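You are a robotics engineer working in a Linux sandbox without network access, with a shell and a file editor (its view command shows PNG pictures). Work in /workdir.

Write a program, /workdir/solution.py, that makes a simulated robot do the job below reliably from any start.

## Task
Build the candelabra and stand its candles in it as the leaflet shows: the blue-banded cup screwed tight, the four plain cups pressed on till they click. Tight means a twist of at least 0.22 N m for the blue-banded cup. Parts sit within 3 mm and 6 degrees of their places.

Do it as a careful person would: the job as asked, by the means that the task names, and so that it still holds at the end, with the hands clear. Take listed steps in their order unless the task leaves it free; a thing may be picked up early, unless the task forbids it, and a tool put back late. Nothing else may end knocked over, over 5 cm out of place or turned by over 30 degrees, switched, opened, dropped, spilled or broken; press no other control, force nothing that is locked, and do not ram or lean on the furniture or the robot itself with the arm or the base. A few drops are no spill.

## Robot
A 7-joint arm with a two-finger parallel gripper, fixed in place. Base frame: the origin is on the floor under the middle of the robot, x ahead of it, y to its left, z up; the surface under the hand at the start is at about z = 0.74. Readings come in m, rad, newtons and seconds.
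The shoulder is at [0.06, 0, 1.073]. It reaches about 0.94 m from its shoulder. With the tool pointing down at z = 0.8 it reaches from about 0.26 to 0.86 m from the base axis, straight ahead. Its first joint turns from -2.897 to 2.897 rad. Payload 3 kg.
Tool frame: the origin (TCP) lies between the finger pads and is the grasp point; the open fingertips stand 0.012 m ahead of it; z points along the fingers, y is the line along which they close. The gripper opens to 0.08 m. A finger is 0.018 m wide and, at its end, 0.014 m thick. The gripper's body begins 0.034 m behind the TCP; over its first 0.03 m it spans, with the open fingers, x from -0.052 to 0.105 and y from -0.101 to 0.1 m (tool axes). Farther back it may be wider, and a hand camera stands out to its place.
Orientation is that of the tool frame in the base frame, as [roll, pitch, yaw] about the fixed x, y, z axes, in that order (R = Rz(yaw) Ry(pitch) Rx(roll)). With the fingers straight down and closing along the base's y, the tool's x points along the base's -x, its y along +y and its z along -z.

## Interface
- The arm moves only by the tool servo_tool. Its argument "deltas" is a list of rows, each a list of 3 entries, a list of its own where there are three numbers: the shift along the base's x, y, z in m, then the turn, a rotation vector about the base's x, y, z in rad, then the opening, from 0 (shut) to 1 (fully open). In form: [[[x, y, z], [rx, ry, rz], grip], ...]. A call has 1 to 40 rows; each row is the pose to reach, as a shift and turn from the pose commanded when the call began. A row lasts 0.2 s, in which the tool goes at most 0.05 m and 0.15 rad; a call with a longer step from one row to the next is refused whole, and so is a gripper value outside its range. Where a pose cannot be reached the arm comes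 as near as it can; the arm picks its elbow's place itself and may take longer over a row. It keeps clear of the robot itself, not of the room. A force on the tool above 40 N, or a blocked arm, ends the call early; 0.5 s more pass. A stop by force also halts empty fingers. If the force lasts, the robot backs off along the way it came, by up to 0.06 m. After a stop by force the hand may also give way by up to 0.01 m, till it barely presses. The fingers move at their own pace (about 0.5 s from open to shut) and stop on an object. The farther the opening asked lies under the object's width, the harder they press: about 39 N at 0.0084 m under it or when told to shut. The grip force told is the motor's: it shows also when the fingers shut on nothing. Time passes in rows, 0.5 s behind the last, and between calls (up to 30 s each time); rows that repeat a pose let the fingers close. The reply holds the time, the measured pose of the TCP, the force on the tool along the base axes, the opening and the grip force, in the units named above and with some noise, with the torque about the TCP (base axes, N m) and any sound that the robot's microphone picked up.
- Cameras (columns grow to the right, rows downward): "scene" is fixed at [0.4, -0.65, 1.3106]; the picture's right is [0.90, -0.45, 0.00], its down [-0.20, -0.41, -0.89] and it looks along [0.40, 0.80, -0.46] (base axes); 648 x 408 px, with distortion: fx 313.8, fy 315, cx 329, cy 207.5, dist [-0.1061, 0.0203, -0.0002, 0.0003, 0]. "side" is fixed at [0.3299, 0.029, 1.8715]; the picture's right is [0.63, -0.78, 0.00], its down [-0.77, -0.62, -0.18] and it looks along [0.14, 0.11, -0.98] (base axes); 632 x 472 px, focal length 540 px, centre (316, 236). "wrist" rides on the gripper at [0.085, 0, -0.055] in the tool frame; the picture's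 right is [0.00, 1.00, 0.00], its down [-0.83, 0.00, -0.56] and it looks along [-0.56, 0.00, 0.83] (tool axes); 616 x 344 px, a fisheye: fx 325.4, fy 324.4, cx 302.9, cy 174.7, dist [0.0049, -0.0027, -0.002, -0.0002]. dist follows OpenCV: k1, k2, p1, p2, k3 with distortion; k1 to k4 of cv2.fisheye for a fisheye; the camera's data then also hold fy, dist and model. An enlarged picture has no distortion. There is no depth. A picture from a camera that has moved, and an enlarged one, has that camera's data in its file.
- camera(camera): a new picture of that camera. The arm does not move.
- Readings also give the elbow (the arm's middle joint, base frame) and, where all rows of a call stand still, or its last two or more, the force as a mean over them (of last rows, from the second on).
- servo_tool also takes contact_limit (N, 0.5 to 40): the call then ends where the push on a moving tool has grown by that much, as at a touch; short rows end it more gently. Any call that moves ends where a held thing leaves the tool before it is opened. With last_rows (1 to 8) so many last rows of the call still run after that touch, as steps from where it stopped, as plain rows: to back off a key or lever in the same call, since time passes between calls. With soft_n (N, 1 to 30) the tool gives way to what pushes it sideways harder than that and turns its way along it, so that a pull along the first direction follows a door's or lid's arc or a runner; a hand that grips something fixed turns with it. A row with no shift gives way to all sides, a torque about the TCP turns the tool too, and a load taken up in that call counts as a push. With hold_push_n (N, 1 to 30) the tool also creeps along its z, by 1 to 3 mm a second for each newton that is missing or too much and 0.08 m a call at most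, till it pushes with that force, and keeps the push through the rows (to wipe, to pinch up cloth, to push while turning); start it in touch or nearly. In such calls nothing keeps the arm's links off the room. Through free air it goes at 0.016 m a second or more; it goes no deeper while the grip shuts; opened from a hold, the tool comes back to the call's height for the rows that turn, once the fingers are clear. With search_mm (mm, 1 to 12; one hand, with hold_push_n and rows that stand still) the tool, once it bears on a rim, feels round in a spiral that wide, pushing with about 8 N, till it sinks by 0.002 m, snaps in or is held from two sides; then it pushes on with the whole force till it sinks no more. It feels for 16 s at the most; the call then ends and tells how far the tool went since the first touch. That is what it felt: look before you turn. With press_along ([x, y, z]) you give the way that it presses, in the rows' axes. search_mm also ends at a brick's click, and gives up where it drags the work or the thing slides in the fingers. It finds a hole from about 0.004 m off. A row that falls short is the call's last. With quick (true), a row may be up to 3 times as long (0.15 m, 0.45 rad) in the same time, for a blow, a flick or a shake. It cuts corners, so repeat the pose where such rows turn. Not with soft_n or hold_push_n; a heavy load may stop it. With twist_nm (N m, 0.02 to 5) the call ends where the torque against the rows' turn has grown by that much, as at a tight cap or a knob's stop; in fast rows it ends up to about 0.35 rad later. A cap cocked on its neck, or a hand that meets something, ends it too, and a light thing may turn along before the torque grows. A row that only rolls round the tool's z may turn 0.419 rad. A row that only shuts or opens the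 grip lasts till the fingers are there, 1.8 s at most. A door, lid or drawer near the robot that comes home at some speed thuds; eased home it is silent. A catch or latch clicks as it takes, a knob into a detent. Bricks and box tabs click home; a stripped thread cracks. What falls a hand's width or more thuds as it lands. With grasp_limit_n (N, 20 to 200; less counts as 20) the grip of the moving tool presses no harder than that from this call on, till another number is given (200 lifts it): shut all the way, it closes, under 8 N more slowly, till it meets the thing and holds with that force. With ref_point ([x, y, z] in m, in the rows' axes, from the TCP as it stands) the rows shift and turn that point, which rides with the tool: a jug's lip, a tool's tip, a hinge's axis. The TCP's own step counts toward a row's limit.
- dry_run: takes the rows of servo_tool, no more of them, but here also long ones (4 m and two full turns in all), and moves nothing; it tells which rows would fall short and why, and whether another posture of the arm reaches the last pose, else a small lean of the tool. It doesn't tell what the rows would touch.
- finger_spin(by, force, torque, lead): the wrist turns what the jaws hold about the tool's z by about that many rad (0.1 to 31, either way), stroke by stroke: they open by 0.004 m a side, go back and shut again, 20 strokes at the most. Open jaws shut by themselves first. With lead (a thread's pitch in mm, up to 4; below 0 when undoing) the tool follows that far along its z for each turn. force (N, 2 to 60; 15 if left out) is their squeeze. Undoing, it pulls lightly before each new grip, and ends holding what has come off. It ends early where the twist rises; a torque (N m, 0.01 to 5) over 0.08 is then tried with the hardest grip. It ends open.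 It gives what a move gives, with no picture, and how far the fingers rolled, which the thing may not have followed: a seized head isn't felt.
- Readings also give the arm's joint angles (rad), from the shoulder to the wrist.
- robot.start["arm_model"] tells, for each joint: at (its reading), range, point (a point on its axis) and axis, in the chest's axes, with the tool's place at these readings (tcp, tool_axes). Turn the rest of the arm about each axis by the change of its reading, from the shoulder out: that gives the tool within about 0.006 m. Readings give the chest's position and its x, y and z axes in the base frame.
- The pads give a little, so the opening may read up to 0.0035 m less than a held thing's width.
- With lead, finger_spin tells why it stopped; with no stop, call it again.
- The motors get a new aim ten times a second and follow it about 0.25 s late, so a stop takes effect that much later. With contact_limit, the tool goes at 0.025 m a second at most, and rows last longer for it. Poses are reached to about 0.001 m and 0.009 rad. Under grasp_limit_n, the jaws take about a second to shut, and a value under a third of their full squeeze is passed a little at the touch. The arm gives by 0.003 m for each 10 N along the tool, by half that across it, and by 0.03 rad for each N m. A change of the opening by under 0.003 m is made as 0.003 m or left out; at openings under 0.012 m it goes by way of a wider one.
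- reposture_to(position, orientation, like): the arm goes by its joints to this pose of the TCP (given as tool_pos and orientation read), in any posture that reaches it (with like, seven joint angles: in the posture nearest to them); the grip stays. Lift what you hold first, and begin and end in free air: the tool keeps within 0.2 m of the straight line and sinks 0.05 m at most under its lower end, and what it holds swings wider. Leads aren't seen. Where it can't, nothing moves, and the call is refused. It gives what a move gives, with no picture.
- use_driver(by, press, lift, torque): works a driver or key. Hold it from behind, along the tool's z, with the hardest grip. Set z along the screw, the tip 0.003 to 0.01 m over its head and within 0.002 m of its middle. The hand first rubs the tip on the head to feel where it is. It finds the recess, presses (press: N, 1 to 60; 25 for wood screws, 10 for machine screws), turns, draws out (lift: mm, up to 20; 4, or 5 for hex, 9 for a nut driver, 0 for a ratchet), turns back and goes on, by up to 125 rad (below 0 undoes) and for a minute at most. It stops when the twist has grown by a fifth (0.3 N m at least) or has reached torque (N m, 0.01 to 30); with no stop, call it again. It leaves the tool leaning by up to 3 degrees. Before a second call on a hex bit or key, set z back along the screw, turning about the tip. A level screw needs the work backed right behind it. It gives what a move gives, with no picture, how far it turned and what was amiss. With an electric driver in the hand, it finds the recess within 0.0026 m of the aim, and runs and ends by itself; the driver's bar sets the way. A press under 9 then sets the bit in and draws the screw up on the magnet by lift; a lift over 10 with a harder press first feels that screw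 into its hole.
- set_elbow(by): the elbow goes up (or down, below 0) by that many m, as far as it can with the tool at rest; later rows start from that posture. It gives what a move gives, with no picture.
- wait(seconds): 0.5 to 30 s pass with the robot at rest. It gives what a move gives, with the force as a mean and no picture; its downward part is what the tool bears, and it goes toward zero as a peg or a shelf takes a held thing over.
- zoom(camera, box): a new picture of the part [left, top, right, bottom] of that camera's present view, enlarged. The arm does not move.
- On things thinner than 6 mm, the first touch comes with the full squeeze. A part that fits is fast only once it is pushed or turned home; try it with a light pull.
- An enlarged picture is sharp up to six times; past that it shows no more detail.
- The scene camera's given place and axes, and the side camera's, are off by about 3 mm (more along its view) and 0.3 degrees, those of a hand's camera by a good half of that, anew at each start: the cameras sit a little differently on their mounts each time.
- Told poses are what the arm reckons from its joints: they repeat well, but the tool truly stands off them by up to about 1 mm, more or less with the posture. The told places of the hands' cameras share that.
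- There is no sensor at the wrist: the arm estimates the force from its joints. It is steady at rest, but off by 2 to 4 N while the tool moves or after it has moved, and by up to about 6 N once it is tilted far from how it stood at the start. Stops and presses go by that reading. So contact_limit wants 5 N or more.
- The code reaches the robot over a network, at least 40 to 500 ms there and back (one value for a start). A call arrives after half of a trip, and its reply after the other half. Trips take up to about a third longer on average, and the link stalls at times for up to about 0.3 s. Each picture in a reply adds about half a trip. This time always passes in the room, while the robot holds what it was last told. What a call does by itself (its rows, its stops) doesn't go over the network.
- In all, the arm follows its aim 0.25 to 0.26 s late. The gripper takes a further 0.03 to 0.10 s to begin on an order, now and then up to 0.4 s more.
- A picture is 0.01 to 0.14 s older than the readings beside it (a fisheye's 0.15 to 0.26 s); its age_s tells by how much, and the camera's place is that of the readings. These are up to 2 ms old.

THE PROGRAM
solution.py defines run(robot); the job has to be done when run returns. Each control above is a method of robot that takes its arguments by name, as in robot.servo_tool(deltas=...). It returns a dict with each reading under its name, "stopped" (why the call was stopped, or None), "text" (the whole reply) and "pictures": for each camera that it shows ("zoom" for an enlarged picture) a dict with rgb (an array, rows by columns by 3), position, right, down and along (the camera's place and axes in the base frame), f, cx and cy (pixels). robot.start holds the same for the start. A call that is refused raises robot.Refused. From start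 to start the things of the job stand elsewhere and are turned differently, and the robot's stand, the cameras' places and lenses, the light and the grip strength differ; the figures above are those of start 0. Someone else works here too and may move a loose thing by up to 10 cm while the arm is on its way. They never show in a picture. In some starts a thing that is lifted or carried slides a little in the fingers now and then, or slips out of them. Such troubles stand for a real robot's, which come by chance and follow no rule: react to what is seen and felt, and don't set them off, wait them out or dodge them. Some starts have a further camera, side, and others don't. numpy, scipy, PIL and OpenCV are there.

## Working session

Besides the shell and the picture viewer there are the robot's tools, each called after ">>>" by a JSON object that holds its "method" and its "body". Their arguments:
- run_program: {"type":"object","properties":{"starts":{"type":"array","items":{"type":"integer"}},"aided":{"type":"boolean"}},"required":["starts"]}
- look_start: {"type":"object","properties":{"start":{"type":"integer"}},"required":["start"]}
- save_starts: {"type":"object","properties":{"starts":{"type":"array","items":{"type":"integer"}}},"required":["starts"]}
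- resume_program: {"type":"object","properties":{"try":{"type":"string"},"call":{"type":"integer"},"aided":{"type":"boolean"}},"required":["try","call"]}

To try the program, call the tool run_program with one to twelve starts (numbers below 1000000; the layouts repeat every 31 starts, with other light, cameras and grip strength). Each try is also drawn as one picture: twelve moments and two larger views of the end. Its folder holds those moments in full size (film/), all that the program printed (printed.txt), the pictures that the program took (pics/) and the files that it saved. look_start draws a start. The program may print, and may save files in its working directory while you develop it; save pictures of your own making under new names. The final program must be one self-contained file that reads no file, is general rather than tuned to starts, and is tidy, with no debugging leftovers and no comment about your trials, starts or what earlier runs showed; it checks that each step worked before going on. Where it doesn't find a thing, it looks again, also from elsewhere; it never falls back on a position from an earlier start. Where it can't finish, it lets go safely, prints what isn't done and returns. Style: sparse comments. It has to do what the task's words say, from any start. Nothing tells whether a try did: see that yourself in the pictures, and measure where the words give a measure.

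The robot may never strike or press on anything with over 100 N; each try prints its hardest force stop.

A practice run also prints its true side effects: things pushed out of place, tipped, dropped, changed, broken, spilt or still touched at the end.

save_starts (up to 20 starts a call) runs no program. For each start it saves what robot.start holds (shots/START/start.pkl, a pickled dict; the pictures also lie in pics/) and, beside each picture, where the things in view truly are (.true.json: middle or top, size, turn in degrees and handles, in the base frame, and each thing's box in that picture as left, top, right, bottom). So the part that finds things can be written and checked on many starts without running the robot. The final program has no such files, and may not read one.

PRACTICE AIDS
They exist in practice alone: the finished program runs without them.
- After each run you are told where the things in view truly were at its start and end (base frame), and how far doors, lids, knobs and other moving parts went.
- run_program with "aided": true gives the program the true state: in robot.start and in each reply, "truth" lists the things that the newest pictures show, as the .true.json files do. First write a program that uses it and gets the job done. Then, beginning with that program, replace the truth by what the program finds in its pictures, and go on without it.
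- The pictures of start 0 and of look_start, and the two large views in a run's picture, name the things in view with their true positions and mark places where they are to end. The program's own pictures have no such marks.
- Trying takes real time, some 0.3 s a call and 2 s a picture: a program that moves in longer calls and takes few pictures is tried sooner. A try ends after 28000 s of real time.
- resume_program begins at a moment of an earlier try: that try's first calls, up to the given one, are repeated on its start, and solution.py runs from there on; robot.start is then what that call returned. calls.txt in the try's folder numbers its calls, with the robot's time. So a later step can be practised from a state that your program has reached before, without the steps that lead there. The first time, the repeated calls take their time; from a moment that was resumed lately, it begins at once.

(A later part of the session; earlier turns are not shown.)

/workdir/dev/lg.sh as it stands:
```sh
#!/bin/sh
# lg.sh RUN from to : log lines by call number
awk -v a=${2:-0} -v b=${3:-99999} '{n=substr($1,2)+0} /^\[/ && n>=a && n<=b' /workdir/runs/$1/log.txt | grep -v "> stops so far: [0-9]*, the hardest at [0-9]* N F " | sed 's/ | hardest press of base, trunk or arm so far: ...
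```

```bash
cd /workdir; P='sight|PINCH|SET_|GRASP|PRINT|RELEASE|find_again|SURVEY|seat|review|follow'; echo 9; W=150 dev/lg.sh 033_start9 452 465 | grep -E "$P|<"; echo 11; W=150 dev/lg.sh 033_start11 255 272 | grep -E "$P"; W=150 dev/lg.sh 033_start11 715 1000 | grep -E "$P" | head -30; echo 13;  W=150 dev/lg.sh 033_start13 520 670 | grep -E "$P"
```

```text
9
[452 t1026]   <servo_tool>  F [1.2 0.8 3.4] z163.5 w30.0 
[452 t1026] RELEASE (444.9 224.8 163.5) f-55 t0 part (444.8 225.0 136.4) lean 0.0@-129 w30.0 q [ 0.3 -0.   0.2  2.6 -0.   0.6  1.5]
[456 t1031] sight plain cup 0.93 (444.5 225.0 136.2) lean 0.1@-95 [-0.3  0.5  0.1]
[456 t1031] SET_ASIDE plain cup (36.3 454.8 13.6) lean 87.3@-165
[459 t1045] sight plain cup 0.95 (35.7 455.0 13.4) lean 87.8@-165 [-0.7  0.2 -0.2]
[461 t1051]   <servo_tool> stopped in row 15: touch F [ 1.5 -1.2  3.3] z20.5 w40.2 
[462 t1052] PRINT plain cup on arm 2: the fingers met something beside the plain cup
11
[257 t467] sight collar 1.00 (334.3 234.1 -0.0) lean 0.5@-124 [ 1.4 -0.9 -0.3]
[260 t474] GRASP collar (336.4 235.7 17.1) f30 t-39 w28.9 40N q [0.5 0.5 0.1 2.3 0.  1.  0.1]
[264 t483] review 1.00 d [ 0.1 -0.1  2.3] turn [ 0.  -1.4  0. ] w28.9
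[265 t483] find_seat failed; best 1.00
[265 t483] PRINT collar in the middle: the place for the collar is not where it was
[270 t498] RELEASE (722.3 4.3 18.7) f-60 t-41 part (720.2 7.7 -0.2) lean 0.0@-67 w28.9 q [-0.1  1.1 -0.1  1.2  0.6  1.4  0.6]
[715 t1510] sight plain cup 0.94 (440.8 383.6 136.5) lean 0.3@-153 [0.2 0.5 0.1]
[715 t1510] SET_ASIDE plain cup (275.2 766.9 13.9) lean 87.3@-98
[719 t1530] sight plain cup 0.97 (276.9 766.6 13.5) lean 87.7@-98 [ 1.7 -0.3 -0.4]
[722 t1536] GRASP plain cup (273.0 743.6 23.8) f-99 t-0 w29.4 40N q [ 1.   1.2  0.5  1.  -0.6  1.  -3.1]
[723 t1538] PRINT plain cup on arm 4: the part slipped out of the fingers
[724 t1539] RELEASE (272.7 743.4 72.5) f-99 t-0 part (276.4 767.1 62.6) lean 87.7@-99 w0.0 q [ 1.   1.1  0.5  1.  -0.6  1.1 -3. ]
[730 t1552] find_again True (269.9 748.9 13.8) lean 87.2@-94
[733 t1560] sight branch 0.87 (528.3 375.0 112.0) lean 0.2@-116 [-0.1  0.5  0. ]
[733 t1560] follow_arms -0.3
[733 t1560] SET_ASIDE plain cup (269.9 748.9 13.8) lean 87.2@-94
[736 t1575] sight plain cup 0.94 (270.3 748.3 13.3) lean 87.2@-94 [ 0.5 -0.7 -0.5]
[739 t1582] GRASP plain cup (268.8 723.4 17.9) f86 t12 w29.7 40N q [ 1.2  1.   0.1  1.4  0.   0.5 -0.2]
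[741 t1591] PRINT plain cup on arm 4: the part slipped out of the fingers
[742 t1592] RELEASE (659.1 33.6 232.8) f80 t12 part (663.4 57.8 228.8) lean 87.5@-100 w0.0 q [ 0.2  0.3 -0.2  2.   0.3  0.9 -1.6]
[748 t1603] find_again False False
[751 t1609] follow_foot 0.52621317 [0. 0. 0.]
[903 t1826] SURVEY table 0.7401 {'plain cup': 1, 'blue candle': 4, 'cream candle': 1} cpu 324
[906 t1832] sight branch 0.87 (527.3 374.9 112.1) lean 0.2@-116 [-1.1  0.3  0.2]
[906 t1832] follow_arms -0.1
[906 t1832] SET_ASIDE plain cup (570.2 160.6 14.3) lean 87.9@66
[909 t1842] sight plain cup 0.96 (570.0 159.7 13.2) lean 87.8@67 [-0.1 -0.9 -1. ]
[912 t1848] GRASP plain cup (579.9 181.4 17.1) f67 t0 w29.4 40N q [ 0.4  0.6 -0.1  2.2  0.1  0.4 -0.9]
[916 t1856] review 0.97 d [ 0.2  0.2 -0.4] turn [-0.   0.2  0.5] w29.4
[918 t1861] RELEASE (658.0 44.4 17.9) f120 t1 part (670.0 23.5 14.1) lean 87.2@120 w29.4 q [ 0.1  0.7 -0.   2.   0.1  0.5 -2.1]
[926 t1882] sight plain cup 0.92 (669.8 24.0 13.5) lean 86.8@120 [-0.3  0.5 -0.5]
[929 t1889] GRASP plain cup (657.0 46.2 17.6) f-60 t30 w29.7 40N q [ 0.7  0.8 -0.5  2.1 -0.5  0.3  1.8]
[933 t1898] review 1.00 d [ 0.  -0.   0.2] turn [ 0.  -0.4  0. ] w29.7
[935 t1902] RELEASE (661.7 37.5 26.2) f-60 t-57 part (660.3 40.1 0.5) lean 0.0@-125 w29.7 q [-0.2  1.   0.1  1.4  0.7  1.5  0.6]
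[940 t1912] sight plain cup 0.94 (660.4 40.4 0.5) lean 0.3@146 [0.1 0.3 0.4]
[943 t1919] GRASP plain cup (660.4 40.7 28.2) f-60 t-0 w30.2 40N q [ 0.2  0.7 -0.1  2.   0.2  0.5  1. ]
13
[523 t1348] RELEASE (453.6 443.7 163.8) f-41 t-0 part (453.9 443.5 136.0) lean 0.8@-129 w30.0 q [ 0.6  0.4  0.3  2.1 -0.1  0.7  1.7]
[527 t1355] sight plain cup 0.92 (453.9 443.5 136.5) lean 0.4@154 [ 0.2  0.3 -0.2]
[527 t1355] SET_ASIDE plain cup (141.8 671.9 19.8) lean 87.1@22
[533 t1376] sight plain cup 0.95 (143.1 670.5 21.2) lean 87.3@22 [ 1.3 -1.3  1.4]
[533 t1376] PRINT plain cup on arm 4: the plain cup cannot be gripped
[538 t1386] follow_foot 0.419318 [0. 0. 0.]
[629 t1545] SURVEY table 0.7404 {'plain cup': 1, 'blue candle': 4, 'cream candle': 1} cpu 209
[632 t1555] sight branch 0.87 (541.2 439.2 111.8) lean 0.1@142 [-0.7 -0.2  0.3]
[632 t1555] follow_arms -0.2
[635 t1566] sight plain cup 0.94 (143.2 670.6 21.4) lean 87.2@22 [0.2 0.1 0.2]
[638 t1575] GRASP plain cup (166.2 680.1 25.4) f-158 t30 w29.6 32N q [ 1.2  1.1  0.2  1.2  0.3  1.2 -2.4]
[643 t1593] review 1.00 d [ 0.3 -0.  -0.3] turn [-0.1 -0.6 -0.1] w29.6
[645 t1598] RELEASE (655.2 125.7 25.2) f-120 t-58 part (656.5 128.1 0.0) lean 0.7@-54 w29.6 q [ 0.4  0.7 -0.4  2.1  2.   1.   0.5]
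[654 t1626] sight plain cup 0.90 (657.1 128.4 0.5) lean 0.5@34 [0.6 0.3 0. ]
[657 t1634] GRASP plain cup (657.0 129.0 27.5) f-150 t-0 w30.0 33N q [ 0.1  0.7  0.1  2.  -0.1  0.5 -3.4]
[660 t1641] review 0.97 d [-0.2 -0.   0.4] turn [-0.  -0.2 -0. ] w30.0
[661 t1641] seat 0.96 (537.3 351.3 136.7) lean 0.0@0 [-0.1 -0.2  0. ]
[669 t1662] RELEASE (537.6 351.2 163.3) f-144 t-1 part (537.7 351.2 135.9) lean 0.5@173 w30.0 q [ 0.3  0.4  0.3  2.1 -0.2  0.7 -3. ]
```

```bash
cd /workdir && ls && wc -l src/*.py && cat build.sh
```

```text
__pycache__
build.sh
dev
pics
runs
shots
solution.py
src
start0
   94 src/a_base.py
   76 src/b_shapes.py
   92 src/c_parts.py
  167 src/d_view.py
  248 src/e_arm.py
  144 src/f_room.py
   79 src/g_relief.py
  241 src/h_survey.py
  320 src/i_hand.py
  445 src/j_job.py
 1906 total
#!/bin/sh
# ./build.sh = final; ./build.sh d [state [script]] = with debug hooks
cd /workdir
if [ -n "$1" ]; then cat src/*.py | sed 's/\bprint(/print_(/' > solution.py; cat dev/dbg.py >> solution.py; echo $2 $3 > dev/resume.txt; else cat src/*.py > solution.py; fi
python -m py_compile solution.py
```

```bash
cd /workdir && cat src/j_job.py
```

```text
class Slot(NamedTuple):
    """A place in the candelabra, on the rod or on an arm. Heights are over the table, in mm:
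    of the seated part, of the pin that it goes onto or into, and the lowest that the rod leaves the hand."""
    name: str
    height: float
    arm: int = None
    pin: Shape = ROD
    pin_height: float = 0
    lowest: float = 0

    @property
    def kind(self):
        return KINDS[self.name]

    @property
    def depth(self):
        """From where the part meets the pin down to its seat."""
        return self.pin.height + (self.pin_height - self.height) * MM

    def __str__(self):
        return f"{self.name} " + ("in the middle" if self.arm is None else f"on arm {self.arm + 1}")


LEAFLET = [Slot("stem", 28, lowest=101), Slot("collar", 98), Slot("branch", 112, lowest=158), Slot("ball", 142),
           Slot("pan", 174), Slot("blue-banded cup", 178.2),
           *(Slot("pan", 132, arm, SEAT, 112) for arm in range(4)),
           *(Slot("plain cup", 136.3, arm, PEG, 112) for arm in range(4)),
           *(Slot("blue candle", 153, arm, CUP, 136.3) for arm in range(4)),
           Slot("cream candle", 195, None, BLUE_CUP, 178.2)]
BRANCH_SLOT = LEAFLET[2]
ANY_TILT = (0, 12, -12, 22, -22, -39)


class Job:
    ATTEMPTS = 9

    def __init__(self, robot):
        self.arm = Arm(robot)
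        self.camera = Camera(self.arm)
        self.room = Room(self.arm, self.camera)
        self.hand = Hand(self.arm, self.camera, self.room)
        self.foot, self.staged, self.placed, self.fast, self.done = None, None, {}, set(), []
        self.faults = Trouble, robot.Refused, ValueError, IndexError

    def build(self):
        self.persist(self.get_ready)
        self.persist(self.make_room)
        for _ in range(3):
            for slot in LEAFLET:
                if slot not in self.done:
                    self.persist(self.fit, slot)
                    self.done.append(slot)
            self.persist(self.look_over)
            if len(self.done) == len(LEAFLET):
                return

    def leave(self):
        """Lets go of what is held and takes the hand up and away."""
        with suppress(*self.faults):
            self.let_go()
        with suppress(*self.faults):
            if self.hand.part:
                self.arm.feel(self.arm.pose.shifted(-UP * Room.SAFE), 6)
                self.hand.release()
            self.arm.rise_to((self.room.table or self.arm.pose.p[2]) + Room.SAFE)

    def persist(self, step, *arguments):
        for attempt in range(self.ATTEMPTS):
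            try:
                if attempt:
                    self.recover(attempt)
                return step(*arguments, attempt)
            except self.faults as why:
                print(*(f"{argument}:" for argument in arguments), why)
        raise Trouble("too many attempts")

    def recover(self, attempt):
        """Frees the hand and finds out how things lie now."""
        lost = self.let_go()
        if self.foot and not (lost and self.room.find_again(lost)):
            self.follow_foot()
            self.room.survey(thorough=attempt > 1)

    def let_go(self):
        """Puts down whatever is still held. Gives the part that has slipped out, if any."""
        arm, hand = self.arm, self.hand
        arm.note(arm.robot.wait(seconds=0.5))
        if hand.part and arm.width < hand.part.kind.span * MM / 2:
            return hand.release()
        if hand.part:
            hand.part.pose = arm.pose @ hand.hold
            hand.put_down(hand.part.rest, ANY_TILT, look=False)
        return None

    def drift(self, by):
        """Notes that the candelabra has slid over the table."""
        for part in self.room.built:
            part.pose = part.pose.shifted(at_height(by, 0))

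    def follow_foot(self):
        self.arm.rise_to(self.room.table + Room.SAFE)
        view = self.room.zoom_on(self.foot.pose.p, 0.18)
        free = freedom(np.eye(3)[:2] * 5 * MM)
        if view and refine([view], FOOT, self.foot.pose, free, 4 * MM).score < 0.3:
            match = locate([view], FOOT, [self.foot.pose], free, 0.11)
            if match.score > 0.45:
                self.drift(match.pose.p - self.foot.pose.p)

    def follow_arms(self):
        """Finds how the branch is turned, from its ends and what they carry."""
        branch, seen = self.placed[BRANCH_SLOT], []
        tops = {slot.arm: (slot.kind.model, slot.height - BRANCH_SLOT.height) for slot in self.done}
        ends = [(*tops.get(arm, (SEAT, 0)), end) for arm, end in enumerate(ARM_ENDS)]
        crown = Part(Kind("branch", Group(*((shape, end + UP * z) for shape, z, end in ends)), "", 0.42), branch.pose)
        free = freedom(np.diag([2, 2, 1]) * MM, [UP * 8 * DEG])
        for _ in range(3):
            seen.append(self.hand.face(crown, 0.3, 25, seen))
            pose = self.hand.sight(crown, 6 * MM, free, range(-45, 45, 2))
            if pose is not None:
                by = UP * heading(branch.pose.R.T @ pose.R[:, 0])
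                for part in self.room.built:
                    part.pose = part.pose.turned(by, branch.pose.p)
                return

    def get_ready(self, attempt):
        """Checks the camera, surveys the table and measures the foot."""
        arm, room = self.arm, self.room
        arm.fingers(Arm.OPEN)
        arm.rise_to(arm.robot.start["tool_pos"][2] + 0.12)
        if not self.camera.calibrate() and attempt < 2:
            arm.move(arm.pose.turned(UP * 0.6, arm.pose.p))
            raise Trouble("the fingers did not show clearly")
        room.survey(thorough=attempt > 0)
        foot = next((part for part in room.loose if part.kind.model is STAND), None)
        if not foot or attempt < 2 and any(map(self.lacking, LEAFLET)):
            raise Trouble("not all parts were found")
        seen, views = [], []
        for _ in range(2):
            seen.append(self.hand.face(foot, 0.3, 35, seen))
            views.append(self.camera.close(foot.centre, 0.11))
        free = freedom(np.eye(3) * 5 * MM)
        rim = locate(views, FOOT, [foot.pose], free, 10 * MM)
        starts = [rim.pose.shifted(UP * z * MM) for z in (0, -2, 2, -4, 4)]
        match = max((refine(views, ROD, start, free) for start in starts), key=lambda m: m.score)
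        if min(rim.score, match.score) < foot.kind.least:
            raise Trouble("the foot is no longer where it was")
        room.loose.remove(foot)
        for part in room.loose:
            part.pose = part.pose.shifted(UP * (match.pose.p[2] - room.table))
        self.foot, foot.pose, room.table, room.built = foot, match.pose, match.pose.p[2], [foot]

    def make_room(self, attempt):
        """Moves the parts away that the arms will overhang."""
        room, hand = self.room, self.hand
        rings = np.array([level(a * DEG) * r for a in range(360) for r in np.arange(0, 0.118, 0.002)])
        crown = [at_height(self.foot.centre, room.table + 0.175) + rings]
        for part in [p for p in room.loose if p.kind.name not in ("stem", "collar", "branch")]:
            if apart(part.centre, self.foot.centre) < 0.22:
                if hand.best_grip(part, ANY_TILT, None, room.relief(part, extra=crown)).cost > 30:
                    self.set_aside(part, ANY_TILT, crown)

    def shift(self, part, tilts, lean, later, extra=(), limit=np.inf):
        """Takes a part to a clearing and leaves it there with that lean. Tells whether there was a way."""
        outlook = remembered(lambda hold: self.hand.best_rest(part, hold, lean, later, extra)[0])
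        if self.hand.best_grip(part, tilts, outlook).cost >= limit:
            return False
        self.hand.take(part, tilts, outlook)
        self.hand.put_down(lean, later, extra)
        return True

    def set_aside(self, part, later, extra=()):
        """Takes a part to a clearing as it is, if need be with a mere pinch. Tells whether there was a way."""
        hand, room = self.hand, self.room
        square = hand.best_grip(part, ANY_TILT).cost
        pinch = hand.best_grip(part, ()).cost if square > 25 else np.inf
        if min(square, pinch) > Relief.BLOCKED and self.unblock(part):
            return self.set_aside(part, later, extra)
        if square <= pinch:
            return self.shift(part, ANY_TILT, part.rest, later, extra) and part
        hand.take(part, ())
        hand.put_down(part.rest, later, extra, look=False)
        room.loose.remove(part)
        return room.find_again(part) and room.loose[-1]

    def bring_on(self, part):
        """One move toward having a part upright and free to take. Tells whether there was one."""
        if part.upright:
            return self.set_aside(part, part.kind.tilts)
        if not part.lying:
            return self.shift(part, Hand.TURNING, 90, Hand.TURNING) or self.set_aside(part, Hand.TURNING)
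        if part is not self.staged:
            if self.shift(part, Hand.TURNING, 0, part.kind.tilts, limit=20):
                return True
            self.staged = self.set_aside(part, Hand.TURNING)
            if self.staged:
                return True
        self.staged = None
        return self.shift(part, Hand.TURNING, 0, part.kind.tilts)

    def unblock(self, part):
        """Moves a neighbour that keeps the fingers from a part."""
        for other in sorted(self.room.loose, key=lambda p: apart(p.centre, part.centre))[1:4]:
            if self.hand.best_grip(part, ANY_TILT, None, self.room.relief(part, other)).cost < Relief.BLOCKED:
                if self.shift(other, ANY_TILT, other.rest, ANY_TILT):
                    return True
        return False

    def fetch(self, slot):
        kind, hand = slot.kind, self.hand
        for _ in range(8):
            parts = [part for part in self.room.loose if part.kind is kind]
            if not parts:
                raise Trouble(f"no {kind.name} was found")
            outlook = remembered(lambda hold: self.placing(slot, hold)[0])
            costs = [hand.best_grip(part, kind.tilts, outlook).cost if part.upright else np.inf for part in parts]
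            with suppress(Misjudged):
                if min(costs) < np.inf:
                    return hand.take(parts[np.argmin(costs)], kind.tilts, outlook)
                parts.sort(key=lambda part: hand.best_grip(part, Hand.TURNING).cost)
                if not any(map(self.bring_on, parts)):
                    break
        raise Trouble(f"the {kind.name} cannot be gripped")

    def seat(self, slot):
        place = self.foot.pose.p if slot.arm is None else self.placed[BRANCH_SLOT].pose.point(ARM_ENDS[slot.arm] * MM)
        return Pose(at_height(place, self.room.table + slot.height * MM))

    def placing(self, slot, hold):
        """The cost and the hand's pose of the best way to bring a part so held to its seat."""
        seat = self.seat(slot)
        outward = heading(seat.p - self.arm.chain.shoulder)
        turns = range(45, 360, 90) if slot.name == "branch" else range(0, 360, 15)
        poses = [seat.turned(UP * (outward + a * DEG), seat.p) @ hold.inverse() for a in turns]
        short = max(0, self.room.table + slot.lowest * MM - poses[0].p[2])
        relief = self.room.relief(*([self.foot] if slot.arm is None else []))
        risk = self.hand.risks(relief, [pose.shifted(UP * short) for pose in poses], jaws(slot.kind, hold),
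                               slot.depth + 0.045 - short)
        return risk.min() if risk.min() < Relief.BLOCKED else np.inf, poses[risk.argmin()]

    def lookout(self, slot, pose, tip):
        """A pose over the seat from which the camera sees past the held part to the pin's tip."""
        hand, ahead = self.hand, level(heading(-pose.R[:, 0]))
        held = hand.hold.point(slot.kind.model.surface[::5])
        shifts = [ahead * a + pose.R[:, 1] * b for a in np.arange(-1, 5) * 0.015 for b in (0, -0.025, 0.025, -0.045, 0.045)]
        poses = [pose.shifted(UP * (slot.depth + 0.04) + shift) for shift in shifts]
        risk = self.room.relief().risks(poses, self.arm.width, 0)
        cost = np.where(risk < Relief.BLOCKED, risk + 100 * np.linalg.norm(shifts, axis=1), np.inf)
        for i, above in enumerate(poses):
            eye = above.point(self.camera.mount.p)
            gap = np.linalg.norm(np.cross(above.point(held) - eye, unit(tip - eye)), axis=1).min()
            cost[i] += 4 * max(0, 15 - gap / MM)
        if cost.min() == np.inf:
            raise Trouble(f"the place for the {slot.name} cannot be looked at")
        return poses[cost.argmin()]

    def find_seat(self, slot, pose):
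        """Looks at the held part, and at the pin from above it."""
        hand, seat = self.hand, self.seat(slot)
        pin = Part(Kind("pin", slot.pin, "", 0.4), seat.shifted(UP * (slot.pin_height - slot.height) * MM))
        tip = pin.pose.along(slot.pin.height)
        above = self.lookout(slot, pose, tip)
        hand.travel(above, above.p[2] - max(pose.p[2], self.room.table + slot.lowest * MM))
        hand.review()
        view = self.camera.close(tip - UP * 8 * MM, 20 * MM + slot.pin.radius)
        match = locate([view], slot.pin, [pin.pose], freedom(np.diag([2, 2, 0.3]) * MM), 7 * MM)
        if match.score < pin.kind.least:
            raise Trouble(f"the place for the {slot.name} is not where it was")
        self.drift(match.pose.p - seat.p)

    def above_seat(self, slot):
        return self.arm.pose.point(self.hand.hold.p)[2] - self.seat(slot).p[2]

    def lower(self, slot):
        """Lets the held part down its pin. Tells whether it got as far as it should."""
        arm = self.arm
        end = max(-1.5 * MM, self.above_seat(slot) + self.room.table + slot.lowest * MM - arm.pose.p[2])
        for height, speed in ((slot.depth - 6 * MM, 0.008), (end + 6 * MM, 0.022), (end, 0.008)):
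            way = self.above_seat(slot) - max(height, end)
            if way > MM and arm.feel(arm.pose.shifted(-UP * way), 7, speed):
                break
        return self.above_seat(slot) < end + {"blue-banded cup": 12.5, "plain cup": 8.5}.get(slot.name, 5) * MM

    def insert(self, slot):
        arm, hand = self.arm, self.hand
        for ahead, aside in ((0, 0), (0, 0), (1.4, 0), (-1.4, 0), (0, 1.4), (0, -1.4)):
            cost, pose = self.placing(slot, hand.hold)
            if cost == np.inf:
                raise Trouble(f"the hand cannot get to the {slot}")
            nudge = (level(heading(-pose.R[:, 0])) * ahead + pose.R[:, 1] * aside) * MM
            hand.failed.append(pose)
            self.find_seat(slot, pose)
            pose = hand.aligned(pose, self.seat(slot).shifted(nudge))
            arm.move(pose.shifted(UP * (slot.depth + 0.025)), pose.shifted(UP * (slot.depth + 6 * MM)), speed=0.06)
            if self.lower(slot):
                hand.failed.pop()
                return
            arm.rise(slot.depth + 0.03 - self.above_seat(slot), 0.04)
        raise Trouble(f"the {slot.name} does not go on")

    def screw(self):
        """Turns the held cup down until it has twice in a row taken the full twist."""
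        arm, start, tight = self.arm, self.arm.pose, 0
        for _ in range(9):
            z = np.clip(arm.pose.p[2], start.p[2] - 7 * MM, start.p[2])
            if arm.width > self.hand.part.kind.span * MM + 5 * MM:
                back = np.linspace(0, arm.q[6] + 1.2, 6)[1:]
                arm.opening = arm.width
                arm.move(*(Pose(at_height(start.p, z), turn(UP * angle) @ arm.pose.R) for angle in back))
            reply = arm.note(arm.robot.finger_spin(by=10, force=25, torque=0.34, lead=1.25))
            tight = tight + 1 if "rose to the torque" in reply["text"] else 0
            if tight == 2:
                return True
        return False

    def unscrew(self):
        for _ in range(3):
            self.arm.note(self.arm.robot.finger_spin(by=-12, force=30, torque=0.6, lead=-1.25))
            if self.arm.width < self.hand.part.kind.span * MM + 3 * MM:
                return
        self.hand.release()
        raise Trouble("the cup does not come off")

    def press(self):
        """Pushes down, harder and harder, until there is a click."""
        arm, clicks = self.arm, self.arm.clicks
        for force in (12, 15, 18, 21, 24, 27, 31):
            if arm.clicks == clicks:
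                arm.run([arm.pose] * 8, hold_push_n=force, press_along=(-UP).tolist())
        arm.run([arm.pose] * 6, hold_push_n=4, press_along=(-UP).tolist())

    def press_rim(self, slot):
        """Presses a cup home with the fingertips on its rim."""
        arm, hand, cup = self.arm, self.hand, self.placed[slot]
        poses = [Pose(cup.pose.along(CUP.height + 12 * MM), tool_axes(a * DEG)) for a in range(0, 360, 15)]
        pose = poses[hand.risks(self.room.relief(cup), poses, 14 * MM).argmin()]
        hand.travel(pose.shifted(UP * Hand.HOVER))
        arm.fingers(14 * MM)
        if arm.feel(pose.shifted(-UP * 4 * MM), 6, 0.015):
            self.press()
            self.fast.add(slot)
        arm.rise(Hand.HOVER)

    def enter(self, slot, part):
        """Notes that a part is on its pin or, without a part, that the pin is empty."""
        self.placed[slot] = part
        self.room.built = [self.foot, *filter(None, self.placed.values())]

    def inspect(self, slot):
        """Looks at a part on its pin, if need be from several sides. Tells whether it is there."""
        part, seen, branch = self.placed.get(slot) or Part(slot.kind, self.seat(slot)), [], slot.name == "branch"
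        free = freedom(np.diag([1, 1, 3]) * MM, [(2 * DEG, 0, 0), (0, 2 * DEG, 0), UP * branch * 8 * DEG])
        self.enter(slot, part)
        for _ in range(3):
            seen.append(self.hand.face(part, 0.27 if branch else 0.19, 45, seen))
            pose = self.hand.sight(part, 8 * MM, free, range(-45, 45, 3) if branch else (0,), True)
            if pose is not None and apart(pose.p, self.seat(slot).p) < 6 * MM:
                self.drift((pose.p - self.seat(slot).p) * ("cup" in slot.name))
                part.pose = pose
                return True
        return False

    def seated(self, slot):
        pose = self.placed[slot].pose
        return pose.p[2] < self.seat(slot).p[2] + 2.5 * MM and pose.lean < 5 * DEG

    def finished(self, slot):
        return self.seated(slot) and (slot in self.fast or "cup" not in slot.name)

    def lacking(self, slot):
        """Whether too few parts lie about for this place and the like ones still to be filled."""
        needed = sum(other.name == slot.name and other not in self.done for other in LEAFLET)
        return sum(part.kind is slot.kind for part in self.room.loose) < needed

    def retake(self, slot):
        """Grips a part that is on its pin but not home, and sets it on again."""
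        arm, part = self.arm, self.placed[slot]
        self.enter(slot, None)
        self.room.loose.append(part)
        self.hand.grasp(part, part.kind.tilts)
        if slot.name == "blue-banded cup" and slot in self.fast:
            self.unscrew()
        elif "cup" in slot.name:
            return self.lower(slot)
        self.fast.discard(slot)
        arm.rise(slot.depth + 0.03 - self.above_seat(slot), 0.04)
        self.insert(slot)

    def fasten(self, slot):
        """Screws or presses the held part home, if it is a cup, and lets go of it."""
        clicks = self.arm.clicks
        try:
            if slot.name == "blue-banded cup" and self.screw():
                self.fast.add(slot)
            if slot.name == "plain cup":
                self.press()
        finally:
            if slot.name == "plain cup" and self.arm.clicks > clicks:
                self.fast.add(slot)
            part = self.hand.part
            self.enter(slot, part)
            self.hand.release()
            part.pose = Pose(self.seat(slot).p, turn(UP * heading(part.pose.R[:, 0])))

    def fit(self, slot, attempt):
        """Brings one part into its place, makes it fast there, and checks it."""
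        if slot.arm is not None and (attempt or self.done[-1].name == "blue-banded cup"):
            self.follow_arms()
        if not (attempt and (self.placed.get(slot) or self.lacking(slot)) and self.inspect(slot)):
            self.enter(slot, None)
            self.fast.discard(slot)
            self.fetch(slot)
            self.insert(slot)
            self.fasten(slot)
        elif self.finished(slot):
            return
        elif slot.name == "plain cup" and self.seated(slot):
            self.press_rim(slot)
        else:
            self.retake(slot)
            self.fasten(slot)
        if not (self.inspect(slot) and self.finished(slot)):
            raise Trouble("it is not home yet")

    def look_over(self, attempt):
        """A last look from above. Candles that do not show in their places are inspected, or done again."""
        self.arm.rise_to(self.room.table + Room.SAFE)
        view = self.room.zoom_on(self.foot.pose.along(0.2), 0.13)
        for slot in LEAFLET[-5:]:
            match = view and refine([view], CANDLE, self.placed[slot].pose, freedom(np.eye(3) * MM))
            if not (match and match.score > 0.5 or self.inspect(slot) and self.finished(slot)):
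                self.done.remove(slot)


def run(robot):
    job = Job(robot)
    try:
        job.build()
    except Trouble as why:
        print("Giving up:", why)
    finally:
        job.leave()
        missing = [str(slot) for slot in LEAFLET if slot not in job.done]
        print("Not done: " + ", ".join(missing) if missing else "The candelabra is built and its candles stand.")
```

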